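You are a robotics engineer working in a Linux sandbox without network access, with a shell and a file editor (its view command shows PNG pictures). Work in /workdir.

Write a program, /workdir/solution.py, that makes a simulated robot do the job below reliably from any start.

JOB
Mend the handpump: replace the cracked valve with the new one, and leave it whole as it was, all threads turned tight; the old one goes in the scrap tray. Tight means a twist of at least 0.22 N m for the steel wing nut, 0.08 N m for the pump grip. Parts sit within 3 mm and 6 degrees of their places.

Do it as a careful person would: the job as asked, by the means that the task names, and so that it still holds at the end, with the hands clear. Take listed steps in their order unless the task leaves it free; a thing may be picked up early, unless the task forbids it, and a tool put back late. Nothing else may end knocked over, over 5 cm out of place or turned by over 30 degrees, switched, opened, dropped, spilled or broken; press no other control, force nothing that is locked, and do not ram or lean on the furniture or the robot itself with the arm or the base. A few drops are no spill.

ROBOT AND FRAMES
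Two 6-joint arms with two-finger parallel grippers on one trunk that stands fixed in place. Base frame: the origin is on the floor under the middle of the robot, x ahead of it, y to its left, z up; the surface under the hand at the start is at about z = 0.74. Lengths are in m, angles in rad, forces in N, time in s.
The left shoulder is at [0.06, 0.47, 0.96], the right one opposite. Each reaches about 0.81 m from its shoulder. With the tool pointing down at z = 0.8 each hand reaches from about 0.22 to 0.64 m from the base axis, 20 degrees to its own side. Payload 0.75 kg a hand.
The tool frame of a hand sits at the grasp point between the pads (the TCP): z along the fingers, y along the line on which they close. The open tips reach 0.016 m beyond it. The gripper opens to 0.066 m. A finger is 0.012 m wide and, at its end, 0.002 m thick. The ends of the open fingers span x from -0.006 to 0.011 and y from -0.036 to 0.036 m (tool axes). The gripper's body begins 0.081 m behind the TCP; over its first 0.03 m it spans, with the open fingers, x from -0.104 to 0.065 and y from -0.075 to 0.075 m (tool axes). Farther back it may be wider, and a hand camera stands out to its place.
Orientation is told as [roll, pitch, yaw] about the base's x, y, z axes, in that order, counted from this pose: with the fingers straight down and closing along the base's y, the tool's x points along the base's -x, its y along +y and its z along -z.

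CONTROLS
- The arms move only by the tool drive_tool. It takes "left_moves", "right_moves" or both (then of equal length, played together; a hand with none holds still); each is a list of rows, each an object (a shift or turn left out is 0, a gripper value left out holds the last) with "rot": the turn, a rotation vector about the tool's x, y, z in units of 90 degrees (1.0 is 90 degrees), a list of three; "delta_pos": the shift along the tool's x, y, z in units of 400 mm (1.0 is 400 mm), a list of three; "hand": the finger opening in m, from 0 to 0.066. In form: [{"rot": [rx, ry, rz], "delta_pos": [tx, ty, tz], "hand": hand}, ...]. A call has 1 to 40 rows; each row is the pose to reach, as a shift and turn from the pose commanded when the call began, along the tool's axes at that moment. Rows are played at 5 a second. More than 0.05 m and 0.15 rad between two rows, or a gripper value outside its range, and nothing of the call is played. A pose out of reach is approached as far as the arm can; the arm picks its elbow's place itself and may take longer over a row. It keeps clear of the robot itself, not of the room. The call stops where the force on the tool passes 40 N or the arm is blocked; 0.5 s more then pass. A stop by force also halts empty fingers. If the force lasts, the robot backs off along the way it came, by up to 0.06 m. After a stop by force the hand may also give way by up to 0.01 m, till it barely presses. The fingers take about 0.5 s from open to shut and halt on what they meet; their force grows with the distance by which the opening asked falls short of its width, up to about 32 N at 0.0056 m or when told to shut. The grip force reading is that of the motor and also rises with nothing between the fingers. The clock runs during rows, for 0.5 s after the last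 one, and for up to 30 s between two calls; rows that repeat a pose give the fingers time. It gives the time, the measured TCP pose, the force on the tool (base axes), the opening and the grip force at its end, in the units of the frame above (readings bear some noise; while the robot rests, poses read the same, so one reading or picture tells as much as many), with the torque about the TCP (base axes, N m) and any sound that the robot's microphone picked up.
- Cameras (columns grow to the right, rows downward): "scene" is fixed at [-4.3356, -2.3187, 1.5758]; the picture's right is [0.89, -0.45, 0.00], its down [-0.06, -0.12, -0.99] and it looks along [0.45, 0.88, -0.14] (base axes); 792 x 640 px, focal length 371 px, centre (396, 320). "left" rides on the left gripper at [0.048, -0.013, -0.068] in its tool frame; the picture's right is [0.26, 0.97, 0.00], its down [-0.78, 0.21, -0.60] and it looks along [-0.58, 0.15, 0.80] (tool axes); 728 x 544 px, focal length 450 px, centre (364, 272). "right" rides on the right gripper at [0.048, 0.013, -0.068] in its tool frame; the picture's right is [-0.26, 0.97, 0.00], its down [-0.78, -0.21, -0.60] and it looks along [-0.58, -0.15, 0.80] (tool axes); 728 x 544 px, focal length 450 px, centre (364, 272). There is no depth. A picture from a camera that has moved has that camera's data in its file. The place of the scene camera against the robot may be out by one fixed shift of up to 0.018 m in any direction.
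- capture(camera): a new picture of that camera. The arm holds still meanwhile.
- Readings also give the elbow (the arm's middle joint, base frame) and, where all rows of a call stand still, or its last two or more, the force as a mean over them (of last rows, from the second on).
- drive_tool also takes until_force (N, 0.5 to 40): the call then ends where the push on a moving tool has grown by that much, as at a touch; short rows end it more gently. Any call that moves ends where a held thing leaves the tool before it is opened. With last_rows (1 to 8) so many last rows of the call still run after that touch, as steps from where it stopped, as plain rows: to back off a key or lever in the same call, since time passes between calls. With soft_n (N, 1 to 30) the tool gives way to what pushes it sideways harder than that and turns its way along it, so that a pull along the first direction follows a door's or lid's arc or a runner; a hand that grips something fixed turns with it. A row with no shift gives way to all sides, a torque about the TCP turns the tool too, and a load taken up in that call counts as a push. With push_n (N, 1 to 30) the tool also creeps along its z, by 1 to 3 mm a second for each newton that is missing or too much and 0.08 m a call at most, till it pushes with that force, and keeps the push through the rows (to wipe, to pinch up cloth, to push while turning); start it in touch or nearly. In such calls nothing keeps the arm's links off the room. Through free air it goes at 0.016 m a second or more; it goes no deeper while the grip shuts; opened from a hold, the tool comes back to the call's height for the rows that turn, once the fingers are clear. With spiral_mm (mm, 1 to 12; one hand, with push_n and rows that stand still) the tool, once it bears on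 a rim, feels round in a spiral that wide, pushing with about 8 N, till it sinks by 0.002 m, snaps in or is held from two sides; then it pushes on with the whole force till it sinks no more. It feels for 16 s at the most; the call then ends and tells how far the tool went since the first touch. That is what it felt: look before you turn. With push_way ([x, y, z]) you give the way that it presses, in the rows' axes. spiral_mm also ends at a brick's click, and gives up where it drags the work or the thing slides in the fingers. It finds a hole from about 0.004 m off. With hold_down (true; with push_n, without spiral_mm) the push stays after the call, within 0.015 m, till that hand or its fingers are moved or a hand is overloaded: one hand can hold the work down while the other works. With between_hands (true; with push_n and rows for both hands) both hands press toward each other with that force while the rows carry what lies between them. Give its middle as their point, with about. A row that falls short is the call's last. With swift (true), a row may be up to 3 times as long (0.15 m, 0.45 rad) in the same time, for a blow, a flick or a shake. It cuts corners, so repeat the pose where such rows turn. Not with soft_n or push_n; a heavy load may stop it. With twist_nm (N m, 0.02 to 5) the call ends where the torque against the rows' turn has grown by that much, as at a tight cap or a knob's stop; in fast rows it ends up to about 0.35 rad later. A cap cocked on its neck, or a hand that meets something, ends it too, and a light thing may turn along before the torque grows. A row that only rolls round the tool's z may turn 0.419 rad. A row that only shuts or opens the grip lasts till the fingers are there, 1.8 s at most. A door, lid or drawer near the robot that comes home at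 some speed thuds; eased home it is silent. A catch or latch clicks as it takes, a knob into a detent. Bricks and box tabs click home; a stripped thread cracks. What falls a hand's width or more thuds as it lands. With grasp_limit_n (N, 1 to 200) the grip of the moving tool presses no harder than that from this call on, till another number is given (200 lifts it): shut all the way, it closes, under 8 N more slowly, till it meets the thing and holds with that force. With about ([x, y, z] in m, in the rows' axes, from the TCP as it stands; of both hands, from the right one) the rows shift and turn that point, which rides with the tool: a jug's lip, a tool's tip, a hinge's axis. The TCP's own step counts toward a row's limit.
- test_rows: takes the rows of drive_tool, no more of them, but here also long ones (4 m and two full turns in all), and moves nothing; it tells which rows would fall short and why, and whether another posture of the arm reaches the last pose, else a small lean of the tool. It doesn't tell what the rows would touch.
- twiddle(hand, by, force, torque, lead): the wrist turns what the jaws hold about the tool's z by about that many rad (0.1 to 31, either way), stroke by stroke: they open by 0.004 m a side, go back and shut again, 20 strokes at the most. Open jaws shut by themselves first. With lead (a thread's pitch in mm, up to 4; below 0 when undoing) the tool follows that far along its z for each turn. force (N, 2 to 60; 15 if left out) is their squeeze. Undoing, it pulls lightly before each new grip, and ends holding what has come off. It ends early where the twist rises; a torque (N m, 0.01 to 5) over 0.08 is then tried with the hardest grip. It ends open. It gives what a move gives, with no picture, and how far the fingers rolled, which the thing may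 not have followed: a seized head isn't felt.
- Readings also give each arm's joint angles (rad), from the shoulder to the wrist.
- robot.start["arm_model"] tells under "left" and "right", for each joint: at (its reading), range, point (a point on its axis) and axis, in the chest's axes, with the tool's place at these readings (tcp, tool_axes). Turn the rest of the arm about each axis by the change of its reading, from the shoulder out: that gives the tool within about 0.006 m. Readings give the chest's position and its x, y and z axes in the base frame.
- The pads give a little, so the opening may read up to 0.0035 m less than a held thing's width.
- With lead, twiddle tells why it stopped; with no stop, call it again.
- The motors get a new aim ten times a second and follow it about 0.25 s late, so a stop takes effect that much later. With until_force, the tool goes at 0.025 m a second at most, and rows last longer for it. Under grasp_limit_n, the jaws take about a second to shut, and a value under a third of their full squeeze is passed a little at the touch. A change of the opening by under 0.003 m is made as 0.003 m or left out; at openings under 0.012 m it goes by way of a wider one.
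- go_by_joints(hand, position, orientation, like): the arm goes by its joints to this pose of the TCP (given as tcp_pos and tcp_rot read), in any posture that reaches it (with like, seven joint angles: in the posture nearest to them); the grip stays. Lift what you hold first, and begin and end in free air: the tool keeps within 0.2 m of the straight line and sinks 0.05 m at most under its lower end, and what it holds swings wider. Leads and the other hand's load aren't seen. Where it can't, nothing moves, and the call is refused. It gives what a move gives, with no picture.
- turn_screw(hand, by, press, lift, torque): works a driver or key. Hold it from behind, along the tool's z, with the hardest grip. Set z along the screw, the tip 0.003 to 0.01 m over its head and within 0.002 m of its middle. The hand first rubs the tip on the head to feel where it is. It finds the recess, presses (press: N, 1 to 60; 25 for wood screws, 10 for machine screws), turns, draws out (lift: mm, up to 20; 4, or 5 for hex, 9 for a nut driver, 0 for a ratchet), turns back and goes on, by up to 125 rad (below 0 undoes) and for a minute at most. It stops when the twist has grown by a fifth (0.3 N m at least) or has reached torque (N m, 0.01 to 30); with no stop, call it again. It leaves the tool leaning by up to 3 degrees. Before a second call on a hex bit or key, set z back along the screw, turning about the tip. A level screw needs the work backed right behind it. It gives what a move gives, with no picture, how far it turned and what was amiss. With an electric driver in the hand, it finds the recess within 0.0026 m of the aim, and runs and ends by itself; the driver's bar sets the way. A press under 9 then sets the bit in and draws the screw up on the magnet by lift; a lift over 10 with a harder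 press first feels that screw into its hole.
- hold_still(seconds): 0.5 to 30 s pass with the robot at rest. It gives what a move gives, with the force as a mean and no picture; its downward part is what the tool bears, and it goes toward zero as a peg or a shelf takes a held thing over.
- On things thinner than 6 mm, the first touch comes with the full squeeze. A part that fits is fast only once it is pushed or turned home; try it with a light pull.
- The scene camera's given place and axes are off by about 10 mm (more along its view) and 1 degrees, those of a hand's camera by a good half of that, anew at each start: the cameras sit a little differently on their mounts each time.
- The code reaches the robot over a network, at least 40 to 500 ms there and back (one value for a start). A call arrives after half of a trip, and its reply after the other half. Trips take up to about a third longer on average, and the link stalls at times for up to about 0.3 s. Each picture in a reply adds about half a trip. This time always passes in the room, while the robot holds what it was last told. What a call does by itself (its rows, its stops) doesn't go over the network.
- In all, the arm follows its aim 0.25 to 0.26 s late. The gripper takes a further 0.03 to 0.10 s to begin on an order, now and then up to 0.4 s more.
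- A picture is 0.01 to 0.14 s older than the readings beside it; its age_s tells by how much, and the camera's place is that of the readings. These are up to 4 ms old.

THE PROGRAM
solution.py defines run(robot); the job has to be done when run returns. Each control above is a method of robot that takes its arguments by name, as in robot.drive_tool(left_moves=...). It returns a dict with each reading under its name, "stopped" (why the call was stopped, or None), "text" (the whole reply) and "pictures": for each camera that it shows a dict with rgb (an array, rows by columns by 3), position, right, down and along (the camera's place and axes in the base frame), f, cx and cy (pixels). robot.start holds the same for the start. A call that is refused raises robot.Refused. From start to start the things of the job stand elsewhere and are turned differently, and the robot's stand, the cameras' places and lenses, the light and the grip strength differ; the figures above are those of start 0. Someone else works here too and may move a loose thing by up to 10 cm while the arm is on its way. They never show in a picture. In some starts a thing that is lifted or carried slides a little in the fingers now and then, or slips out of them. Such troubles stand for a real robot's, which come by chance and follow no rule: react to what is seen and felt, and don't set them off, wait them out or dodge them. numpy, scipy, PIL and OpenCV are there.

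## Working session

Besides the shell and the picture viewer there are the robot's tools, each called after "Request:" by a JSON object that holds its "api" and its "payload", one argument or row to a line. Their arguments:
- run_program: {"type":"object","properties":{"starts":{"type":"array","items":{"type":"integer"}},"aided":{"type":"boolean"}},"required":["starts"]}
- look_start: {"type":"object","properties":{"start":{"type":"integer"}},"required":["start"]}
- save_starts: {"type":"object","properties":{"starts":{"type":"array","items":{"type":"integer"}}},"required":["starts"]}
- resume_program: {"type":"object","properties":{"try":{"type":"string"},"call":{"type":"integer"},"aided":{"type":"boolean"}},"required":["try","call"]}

Start 0 reads:
time_s: 0.0
left_tcp_pos: [0.3, 0.7434, 1.0776]
left_tcp_rot: [-0.021, 0.019, 0.003]
left_ft_force: [0.8, 0.1, -0.4]
left_wrist_torque: [0.03, 0.0, 0.06]
left_finger_gap: 0.0661
left_finger_force: 0.0
left_joint angles: [-0.848, 0.037, 0.0, 1.47, -0.002, 1.667, -0.846]
left_elbow: [0.106, 0.523, 1.2579]
right_tcp_pos: [0.2682, -0.1093, 1.0858]
right_tcp_rot: [-0.018, 0.011, 0.007]
right_ft_force: [-0.2, 0.1, 0.6]
right_wrist_torque: [0.02, 0.0, -0.05]
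right_finger_gap: 0.0661
right_finger_force: 0.0
right_joint angles: [1.047, 0.222, 0.0, 1.197, 0.002, 1.744, 1.038]
right_elbow: [0.1221, -0.3629, 1.2399]
chest position: [-0.0, -0.0, 0.96]
chest axes: [[1.0, 0.0004, 0.0], [-0.0004, 1.0, 0.0], [0.0, 0.0, 1.0]]
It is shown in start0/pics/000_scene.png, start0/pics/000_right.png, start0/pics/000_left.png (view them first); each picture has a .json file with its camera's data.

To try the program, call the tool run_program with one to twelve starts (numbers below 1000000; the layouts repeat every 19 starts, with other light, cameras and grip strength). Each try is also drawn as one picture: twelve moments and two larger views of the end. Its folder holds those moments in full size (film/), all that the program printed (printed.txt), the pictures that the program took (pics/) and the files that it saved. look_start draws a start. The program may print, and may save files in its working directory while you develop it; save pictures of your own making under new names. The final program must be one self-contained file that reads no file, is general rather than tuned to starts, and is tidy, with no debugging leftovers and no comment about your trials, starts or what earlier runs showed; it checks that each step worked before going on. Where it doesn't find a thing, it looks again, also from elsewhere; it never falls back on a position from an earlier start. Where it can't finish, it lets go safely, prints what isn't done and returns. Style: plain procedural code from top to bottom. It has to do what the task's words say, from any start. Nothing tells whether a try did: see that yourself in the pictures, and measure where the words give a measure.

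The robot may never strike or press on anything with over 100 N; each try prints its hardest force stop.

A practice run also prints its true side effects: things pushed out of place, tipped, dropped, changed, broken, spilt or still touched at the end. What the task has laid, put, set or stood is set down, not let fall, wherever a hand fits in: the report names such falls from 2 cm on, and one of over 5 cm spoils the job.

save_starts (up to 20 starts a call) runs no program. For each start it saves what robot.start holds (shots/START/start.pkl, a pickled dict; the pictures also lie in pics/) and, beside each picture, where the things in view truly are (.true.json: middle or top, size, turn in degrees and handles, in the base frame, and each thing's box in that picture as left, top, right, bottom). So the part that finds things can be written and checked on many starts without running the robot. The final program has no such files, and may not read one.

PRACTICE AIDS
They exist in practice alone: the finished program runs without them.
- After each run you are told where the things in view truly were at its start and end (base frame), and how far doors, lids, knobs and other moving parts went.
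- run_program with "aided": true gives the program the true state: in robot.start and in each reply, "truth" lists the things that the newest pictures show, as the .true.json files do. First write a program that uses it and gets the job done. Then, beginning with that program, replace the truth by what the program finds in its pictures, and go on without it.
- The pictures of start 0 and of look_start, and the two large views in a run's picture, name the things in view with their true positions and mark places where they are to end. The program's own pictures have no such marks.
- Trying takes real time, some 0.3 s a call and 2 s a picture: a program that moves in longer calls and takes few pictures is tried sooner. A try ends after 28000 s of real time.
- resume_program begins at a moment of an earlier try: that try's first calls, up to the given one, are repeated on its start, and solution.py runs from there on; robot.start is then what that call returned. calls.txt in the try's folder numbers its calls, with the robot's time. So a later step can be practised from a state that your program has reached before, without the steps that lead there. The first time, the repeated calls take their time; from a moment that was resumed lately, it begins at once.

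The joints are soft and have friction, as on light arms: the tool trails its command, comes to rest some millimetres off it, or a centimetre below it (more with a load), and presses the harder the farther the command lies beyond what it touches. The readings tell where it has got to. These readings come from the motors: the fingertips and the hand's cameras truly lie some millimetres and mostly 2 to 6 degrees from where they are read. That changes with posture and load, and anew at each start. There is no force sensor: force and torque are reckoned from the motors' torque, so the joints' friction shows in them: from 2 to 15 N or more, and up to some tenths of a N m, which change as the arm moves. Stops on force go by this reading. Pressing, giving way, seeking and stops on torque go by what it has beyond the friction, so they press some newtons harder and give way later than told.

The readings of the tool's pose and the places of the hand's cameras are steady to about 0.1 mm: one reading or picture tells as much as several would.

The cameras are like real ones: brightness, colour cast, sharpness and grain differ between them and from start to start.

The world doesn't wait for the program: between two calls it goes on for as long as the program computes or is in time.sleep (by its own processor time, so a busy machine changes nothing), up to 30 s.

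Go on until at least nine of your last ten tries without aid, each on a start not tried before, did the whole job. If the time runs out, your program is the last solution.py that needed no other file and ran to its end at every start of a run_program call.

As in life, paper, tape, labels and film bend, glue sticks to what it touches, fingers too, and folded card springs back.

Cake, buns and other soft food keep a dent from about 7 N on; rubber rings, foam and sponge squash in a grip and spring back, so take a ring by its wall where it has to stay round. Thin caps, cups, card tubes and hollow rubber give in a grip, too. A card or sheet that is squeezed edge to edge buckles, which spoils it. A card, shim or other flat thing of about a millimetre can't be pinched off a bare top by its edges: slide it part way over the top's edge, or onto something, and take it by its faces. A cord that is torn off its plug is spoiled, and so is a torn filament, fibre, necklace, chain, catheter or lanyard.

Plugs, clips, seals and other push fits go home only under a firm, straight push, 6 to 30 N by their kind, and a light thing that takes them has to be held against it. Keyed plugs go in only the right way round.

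```bash
cd /workdir; ls -laR . | head -50; cat start0/pics/*.json; nproc; free -g; python3 -c "import sys; print(sys.version)"; pip list 2>/dev/null
```

```text
.:
total 16
drwxr-xr-x  4 agent agent 4096 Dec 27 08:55 .
drwxr-xr-x 22 root  root  4096 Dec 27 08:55 ..
drwxr-xr-x  2 agent agent 4096 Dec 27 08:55 pics
drwxr-xr-x  3 agent agent 4096 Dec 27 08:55 start0

./pics:
total 8
drwxr-xr-x 2 agent agent 4096 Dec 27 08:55 .
drwxr-xr-x 4 agent agent 4096 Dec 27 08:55 ..

./start0:
total 12
drwxr-xr-x 3 agent agent 4096 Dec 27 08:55 .
drwxr-xr-x 4 agent agent 4096 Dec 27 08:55 ..
drwxr-xr-x 2 agent agent 4096 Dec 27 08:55 pics

./start0/pics:
total 1500
drwxr-xr-x 2 agent agent   4096 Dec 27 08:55 .
drwxr-xr-x 3 agent agent   4096 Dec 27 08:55 ..
-rw-r--r-- 1 agent agent    195 Jan  1  1970 000_left.json
-rw-r--r-- 1 agent agent 454843 Jan  1  1970 000_left.png
-rw-r--r-- 1 agent agent    196 Jan  1  1970 000_right.json
-rw-r--r-- 1 agent agent 398554 Jan  1  1970 000_right.png
-rw-r--r-- 1 agent agent    199 Jan  1  1970 000_scene.json
-rw-r--r-- 1 agent agent 652593 Jan  1  1970 000_scene.png
{"position": [0.254, 0.732, 1.1474], "right": [-0.2587, 0.9658, -0.017], "down": [0.7865, 0.2208, 0.5767], "along": [0.5608, 0.1358, -0.8167], "f": 450.4, "cx": 364.0, "cy": 272.0, "age_s": 0.02}{"position": [0.2214, -0.0957, 1.1531], "right": [0.2503, 0.968, -0.02], "down": [0.7827, -0.1902, 0.5926], "along": [0.5698, -0.164, -0.8053], "f": 450.4, "cx": 364.0, "cy": 272.0, "age_s": 0.05}{"position": [-4.3356, -2.3187, 1.5758], "right": [0.8915, -0.453, 0.0], "down": [-0.0614, -0.1209, -0.9908], "along": [0.4488, 0.8833, -0.1356], "f": 371.1, "cx": 396.0, "cy": 320.0, "age_s": 0.097}2
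               total        used        free      shared  buff/cache   available
Mem:               3           0           3           0           0           3
Swap:              0           0           0
3.13.15 (main, Aug  5 2026, 12:25:43) [GCC 15.3.0]
```

View /workdir/start0/pics/000_scene.png

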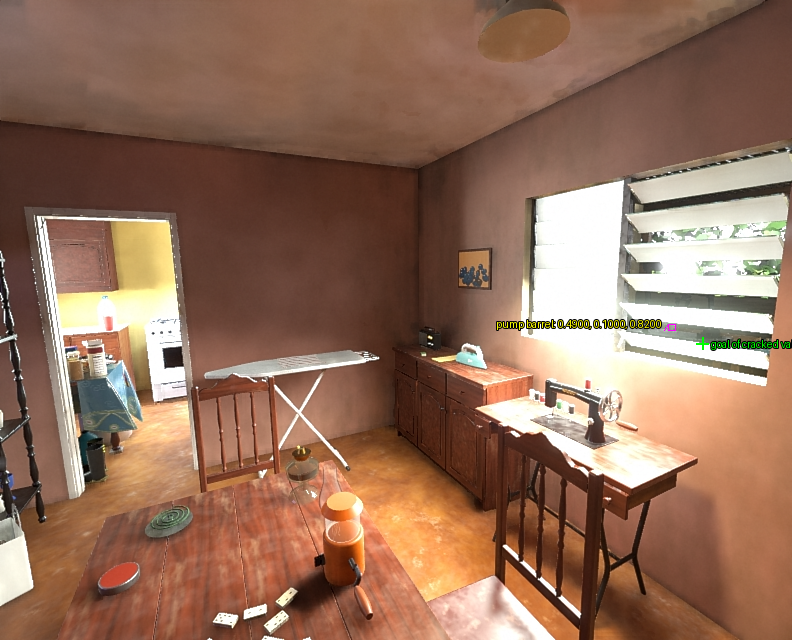

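View /workdir/start0/pics/000_right.png

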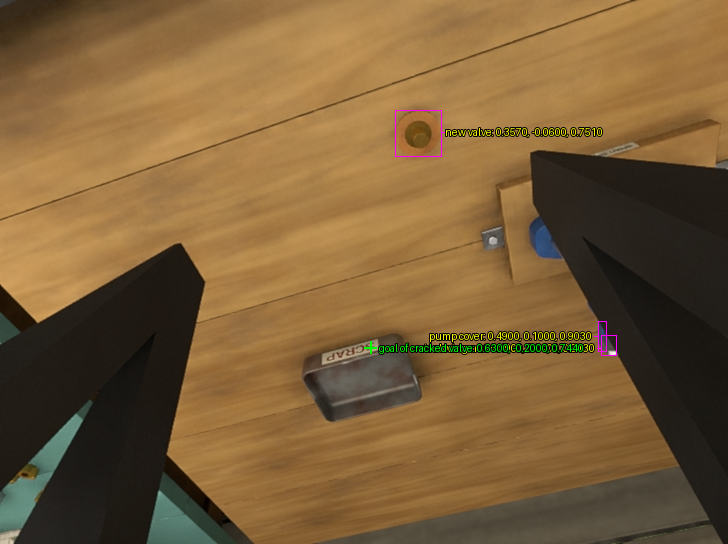

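View /workdir/start0/pics/000_left.png

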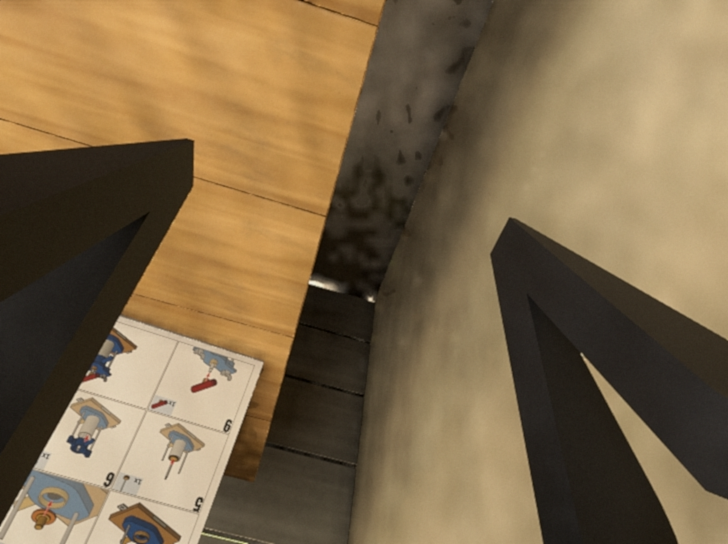

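Request:
{"api": "save_starts", "payload": {
  "starts": [0,1,2,3,4,5,6,7,8,9,10,11,12,13,14,15,16,17,18]
}}

```text
shots/0: start.pkl, pics/000_scene.true.json, pics/000_right.true.json, pics/000_left.true.json
shots/1: start.pkl, pics/000_scene.true.json, pics/000_right.true.json, pics/000_left.true.json
shots/2: start.pkl, pics/000_scene.true.json, pics/000_right.true.json, pics/000_left.true.json
shots/3: start.pkl, pics/000_scene.true.json, pics/000_right.true.json, pics/000_left.true.json
shots/4: start.pkl, pics/000_scene.true.json, pics/000_right.true.json, pics/000_left.true.json
shots/5: start.pkl, pics/000_scene.true.json, pics/000_right.true.json, pics/000_left.true.json
shots/6: start.pkl, pics/000_scene.true.json, pics/000_right.true.json, pics/000_left.true.json
shots/7: start.pkl, pics/000_scene.true.json, pics/000_right.true.json, pics/000_left.true.json
shots/8: start.pkl, pics/000_scene.true.json, pics/000_right.true.json, pics/000_left.true.json
shots/9: start.pkl, pics/000_scene.true.json, pics/000_right.true.json, pics/000_left.true.json
shots/10: start.pkl, pics/000_scene.true.json, pics/000_right.true.json, pics/000_left.true.json
shots/11: start.pkl, pics/000_scene.true.json, pics/000_right.true.json, pics/000_left.true.json
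shots/12: start.pkl, pics/000_scene.true.json, pics/000_right.true.json, pics/000_left.true.json
shots/13: start.pkl, pics/000_scene.true.json, pics/000_right.true.json, pics/000_left.true.json
shots/14: start.pkl, pics/000_scene.true.json, pics/000_right.true.json, pics/000_left.true.json
shots/15: start.pkl, pics/000_scene.true.json, pics/000_right.true.json, pics/000_left.true.json
shots/16: start.pkl, pics/000_scene.true.json, pics/000_right.true.json, pics/000_left.true.json
shots/17: start.pkl, pics/000_scene.true.json, pics/000_right.true.json, pics/000_left.true.json
shots/18: start.pkl, pics/000_scene.true.json, pics/000_right.true.json, pics/000_left.true.json
```

Request:
{"api": "look_start", "payload": {
  "start": 1
}}

```text
time_s: 0.0
left_tcp_pos: [0.2947, 0.1968, 1.1259]
left_tcp_rot: [0.016, 0.012, -0.003]
left_ft_force: [-0.2, 0.8, 1.5]
left_wrist_torque: [0.02, 0.02, 0.0]
left_finger_gap: 0.0661
left_finger_force: 0.0
left_joint angles: [0.86, 0.044, 0.0, 1.297, 0.0, 1.822, 0.857]
left_elbow: [0.107, 0.4151, 1.257]
right_tcp_pos: [0.2793, -0.0714, 1.0851]
right_tcp_rot: [-0.017, 0.011, 0.009]
right_ft_force: [0.0, -0.1, 0.3]
right_wrist_torque: [-0.01, -0.02, 0.0]
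right_finger_gap: 0.0661
right_finger_force: 0.1
right_joint angles: [1.066, 0.38, 0.0, 0.96, 0.002, 1.822, 1.059]
right_elbow: [0.141, -0.3238, 1.2161]
chest position: [0.0, -0.0, 0.96]
chest axes: [[1.0, 0.0004, 0.0], [-0.0004, 1.0, 0.0], [0.0, 0.0, 1.0]]
pictures: runs/002_start1/pics/000_scene.png, runs/002_start1/pics/000_right.png, runs/002_start1/pics/000_left.png
```

```bash
cd /workdir; ls shots/0 shots/0/pics; for f in shots/0/pics/*.true.json; do echo $f; cat $f; echo; done; python3 -c "
import pickle
d=pickle.load(open('shots/0/start.pkl','rb'))
for k,v in d.items():
    if k=='pictures':
        for c,p in v.items(): print(c,{a:(b if a!='rgb' else b.shape) for a,b in p.items()})
    else: print(k,':',v)
"
```

```text
shots/0:
pics
start.pkl

shots/0/pics:
000_left.json
000_left.png
000_left.true.json
000_right.json
000_right.png
000_right.true.json
000_scene.json
000_scene.png
000_scene.true.json
shots/0/pics/000_left.true.json
{"time_s": 0.0, "things": [{"name": "new valve", "centre": [0.357, -0.06, 0.751], "size": [0.041, 0.041, 0.023], "yaw": -46.0, "tilt": 0, "foot_top_z": [0.74, 0.763]}, {"name": "pump barrel", "centre": [0.49, 0.1, 0.82], "size": [0.058, 0.058, 0.09], "yaw": -90.0, "tilt": 0, "foot_top_z": [0.775, 0.865]}, {"name": "pump cover", "centre": [0.49, 0.1, 0.903], "size": [0.148, 0.068, 0.021], "yaw": -90.0, "tilt": 0, "foot_top_z": [0.893, 0.914]}, {"name": "steel wing nut", "centre": [0.49, 0.04, 0.913], "size": [0.042, 0.018, 0.022], "yaw": -90.0, "tilt": 0, "foot_top_z": [0.902, 0.923]}, {"name": "scrap", "top": [0.63, -0.2, 0.744], "size": [0.124, 0.094], "yaw": -90.0}]}
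shots/0/pics/000_right.true.json
{"time_s": 0.0, "things": [{"name": "new valve", "centre": [0.357, -0.06, 0.751], "size": [0.041, 0.041, 0.023], "yaw": -46.0, "tilt": 0, "foot_top_z": [0.74, 0.763], "box": [395, 110, 441, 156]}, {"name": "pump barrel", "centre": [0.49, 0.1, 0.82], "size": [0.058, 0.058, 0.09], "yaw": -90.0, "tilt": 0, "foot_top_z": [0.775, 0.865]}, {"name": "pump cover", "centre": [0.49, 0.1, 0.903], "size": [0.148, 0.068, 0.021], "yaw": -90.0, "tilt": 0, "foot_top_z": [0.893, 0.914], "box": [598, 321, 606, 351]}, {"name": "steel wing nut", "centre": [0.49, 0.04, 0.913], "size": [0.042, 0.018, 0.022], "yaw": -90.0, "tilt": 0, "foot_top_z": [0.902, 0.923], "box": [601, 335, 616, 355]}, {"name": "scrap", "top": [0.63, -0.2, 0.744], "size": [0.124, 0.094], "yaw": -90.0}]}
shots/0/pics/000_scene.true.json
{"time_s": 0.0, "things": [{"name": "new valve", "centre": [0.357, -0.06, 0.751], "size": [0.041, 0.041, 0.023], "yaw": -46.0, "tilt": 0, "foot_top_z": [0.74, 0.763]}, {"name": "pump barrel", "centre": [0.49, 0.1, 0.82], "size": [0.058, 0.058, 0.09], "yaw": -90.0, "tilt": 0, "foot_top_z": [0.775, 0.865], "box": [668, 324, 675, 330]}, {"name": "pump cover", "centre": [0.49, 0.1, 0.903], "size": [0.148, 0.068, 0.021], "yaw": -90.0, "tilt": 0, "foot_top_z": [0.893, 0.914]}, {"name": "steel wing nut", "centre": [0.49, 0.04, 0.913], "size": [0.042, 0.018, 0.022], "yaw": -90.0, "tilt": 0, "foot_top_z": [0.902, 0.923]}, {"name": "scrap", "top": [0.63, -0.2, 0.744], "size": [0.124, 0.094], "yaw": -90.0}]}
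stopped : None
text : time_s: 0.0
left_tcp_pos: [0.3, 0.7434, 1.0776]
left_tcp_rot: [-0.021, 0.019, 0.003]
left_ft_force: [0.8, 0.1, -0.4]
left_wrist_torque: [0.03, 0.0, 0.06]
left_finger_gap: 0.0661
left_finger_force: 0.0
left_joint angles: [-0.848, 0.037, 0.0, 1.47, -0.002, 1.667, -0.846]
left_elbow: [0.106, 0.523, 1.2579]
right_tcp_pos: [0.2682, -0.1093, 1.0858]
right_tcp_rot: [-0.018, 0.011, 0.007]
right_ft_force: [-0.2, 0.1, 0.6]
right_wrist_torque: [0.02, 0.0, -0.05]
right_finger_gap: 0.0661
right_finger_force: 0.0
right_joint angles: [1.047, 0.222, 0.0, 1.197, 0.002, 1.744, 1.038]
right_elbow: [0.1221, -0.3629, 1.2399]
chest position: [-0.0, -0.0, 0.96]
chest axes: [[1.0, 0.0004, 0.0], [-0.0004, 1.0, 0.0], [0.0, 0.0, 1.0]]
time_s : 0.0
left_tcp_pos : [0.3, 0.7434, 1.0776]
left_tcp_rot : [-0.021, 0.019, 0.003]
left_ft_force : [0.8, 0.1, -0.4]
left_wrist_torque : [0.03, 0.0, 0.06]
left_finger_gap : 0.0661
left_finger_force : 0.0
left_joint angles : [-0.848, 0.037, 0.0, 1.47, -0.002, 1.667, -0.846]
left_elbow : [0.106, 0.523, 1.2579]
right_tcp_pos : [0.2682, -0.1093, 1.0858]
right_tcp_rot : [-0.018, 0.011, 0.007]
right_ft_force : [-0.2, 0.1, 0.6]
right_wrist_torque : [0.02, 0.0, -0.05]
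right_finger_gap : 0.0661
right_finger_force : 0.0
right_joint angles : [1.047, 0.222, 0.0, 1.197, 0.002, 1.744, 1.038]
right_elbow : [0.1221, -0.3629, 1.2399]
chest position : [-0.0, -0.0, 0.96]
chest axes : [[1.0, 0.0004, 0.0], [-0.0004, 1.0, 0.0], [0.0, 0.0, 1.0]]
scene {'position': array([-4.3356, -2.3187,  1.5758]), 'right': array([ 0.8915, -0.453 ,  0.    ]), 'down': array([-0.0614, -0.1209, -0.9908]), 'along': array([ 0.4488,  0.8833, -0.1356]), 'f': 371.1, 'cx': 396.0, 'cy': 320.0, 'age_s': 0.097, 'rgb': (640, 792, 3)}
right {'position': array([ 0.2214, -0.0957,  1.1531]), 'right': array([ 0.2503,  0.968 , -0.02  ]), 'down': array([ 0.7827, -0.1902,  0.5926]), 'along': array([ 0.5698, -0.164 , -0.8053]), 'f': 450.4, 'cx': 364.0, 'cy': 272.0, 'age_s': 0.05, 'rgb': (544, 728, 3)}
left {'position': array([0.254 , 0.732 , 1.1474]), 'right': array([-0.2587,  0.9658, -0.017 ]), 'down': array([0.7865, 0.2208, 0.5767]), 'along': array([ 0.5608,  0.1358, -0.8167]), 'f': 450.4, 'cx': 364.0, 'cy': 272.0, 'age_s': 0.02, 'rgb': (544, 728, 3)}
arm_model : {'left': {'at': [-0.84858, 0.03613, 0.0, 1.46887, -0.00122, 1.66609, -0.84614], 'range': [[-3.05433, 3.05433], [-1.81514, 1.22173], [0.0, 0.0], [0.03491, 3.10669], [-3.05433, 3.05433], [-1.8326, 2.19911], [-3.05433, 3.05433]], 'point': [[0.06, 0.47, -0.048], [0.06, 0.47, 0.0], [0.06, 0.47, 0.0], [0.1065, 0.5228, 0.2977], [0.2384, 0.6725, 0.3108], [0.3044, 0.7474, 0.3174], [0.3022, 0.7452, 0.2127]], 'axis': [[0.0, 0.0, -1.0], [-0.7504, 0.661, 0.0], [0.0, 0.0, 0.0], [-0.7504, 0.661, 0.0], [-0.6596, -0.7488, -0.0658], [-0.7504, 0.6609, 0.0013], [0.0204, 0.0213, 0.9996]], 'slides': [False, False, False, False, False, False, False], 'tcp': [0.3004, 0.7432, 0.1177], 'tool_axes': [[-0.9998, -0.0032, 0.0197], [-0.0037, 0.9998, -0.0212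], [-0.0196, -0.0212, -0.9996]]}, 'right': {'at': [1.04685, 0.22096, 0.0, 1.1966, 0.00105, 1.74411, 1.03934], 'range': [[-3.05433, 3.05433], [-1.81514, 1.22173], [0.0, 0.0], [0.03491, 3.10669], [-3.05433, 3.05433], [-1.8326, 2.19911], [-3.05433, 3.05433]], 'point': [[0.06, -0.47, -0.0481], [0.06, -0.47, 0.0], [0.06, -0.47, 0.0], [0.122, -0.3628, 0.2797], [0.2209, -0.1916, 0.3102], [0.2703, -0.1061, 0.3254], [0.2692, -0.1078, 0.2207]], 'axis': [[0.0, 0.0, 1.0], [-0.8658, 0.5003, 0.0], [0.0, 0.0, 0.0], [-0.8658, 0.5003, 0.0], [0.4945, 0.8557, 0.1526], [-0.8659, 0.5002, 0.0011], [-0.011, -0.0168, -0.9998]], 'slides': [False, False, False, False, False, False, False], 'tcp': [0.2682, -0.1094, 0.1257], 'tool_axes': [[-0.9999, -0.0069, 0.0103], [-0.007, 0.9998, -0.0168], [-0.0102, -0.0168, -0.9998]]}}
```

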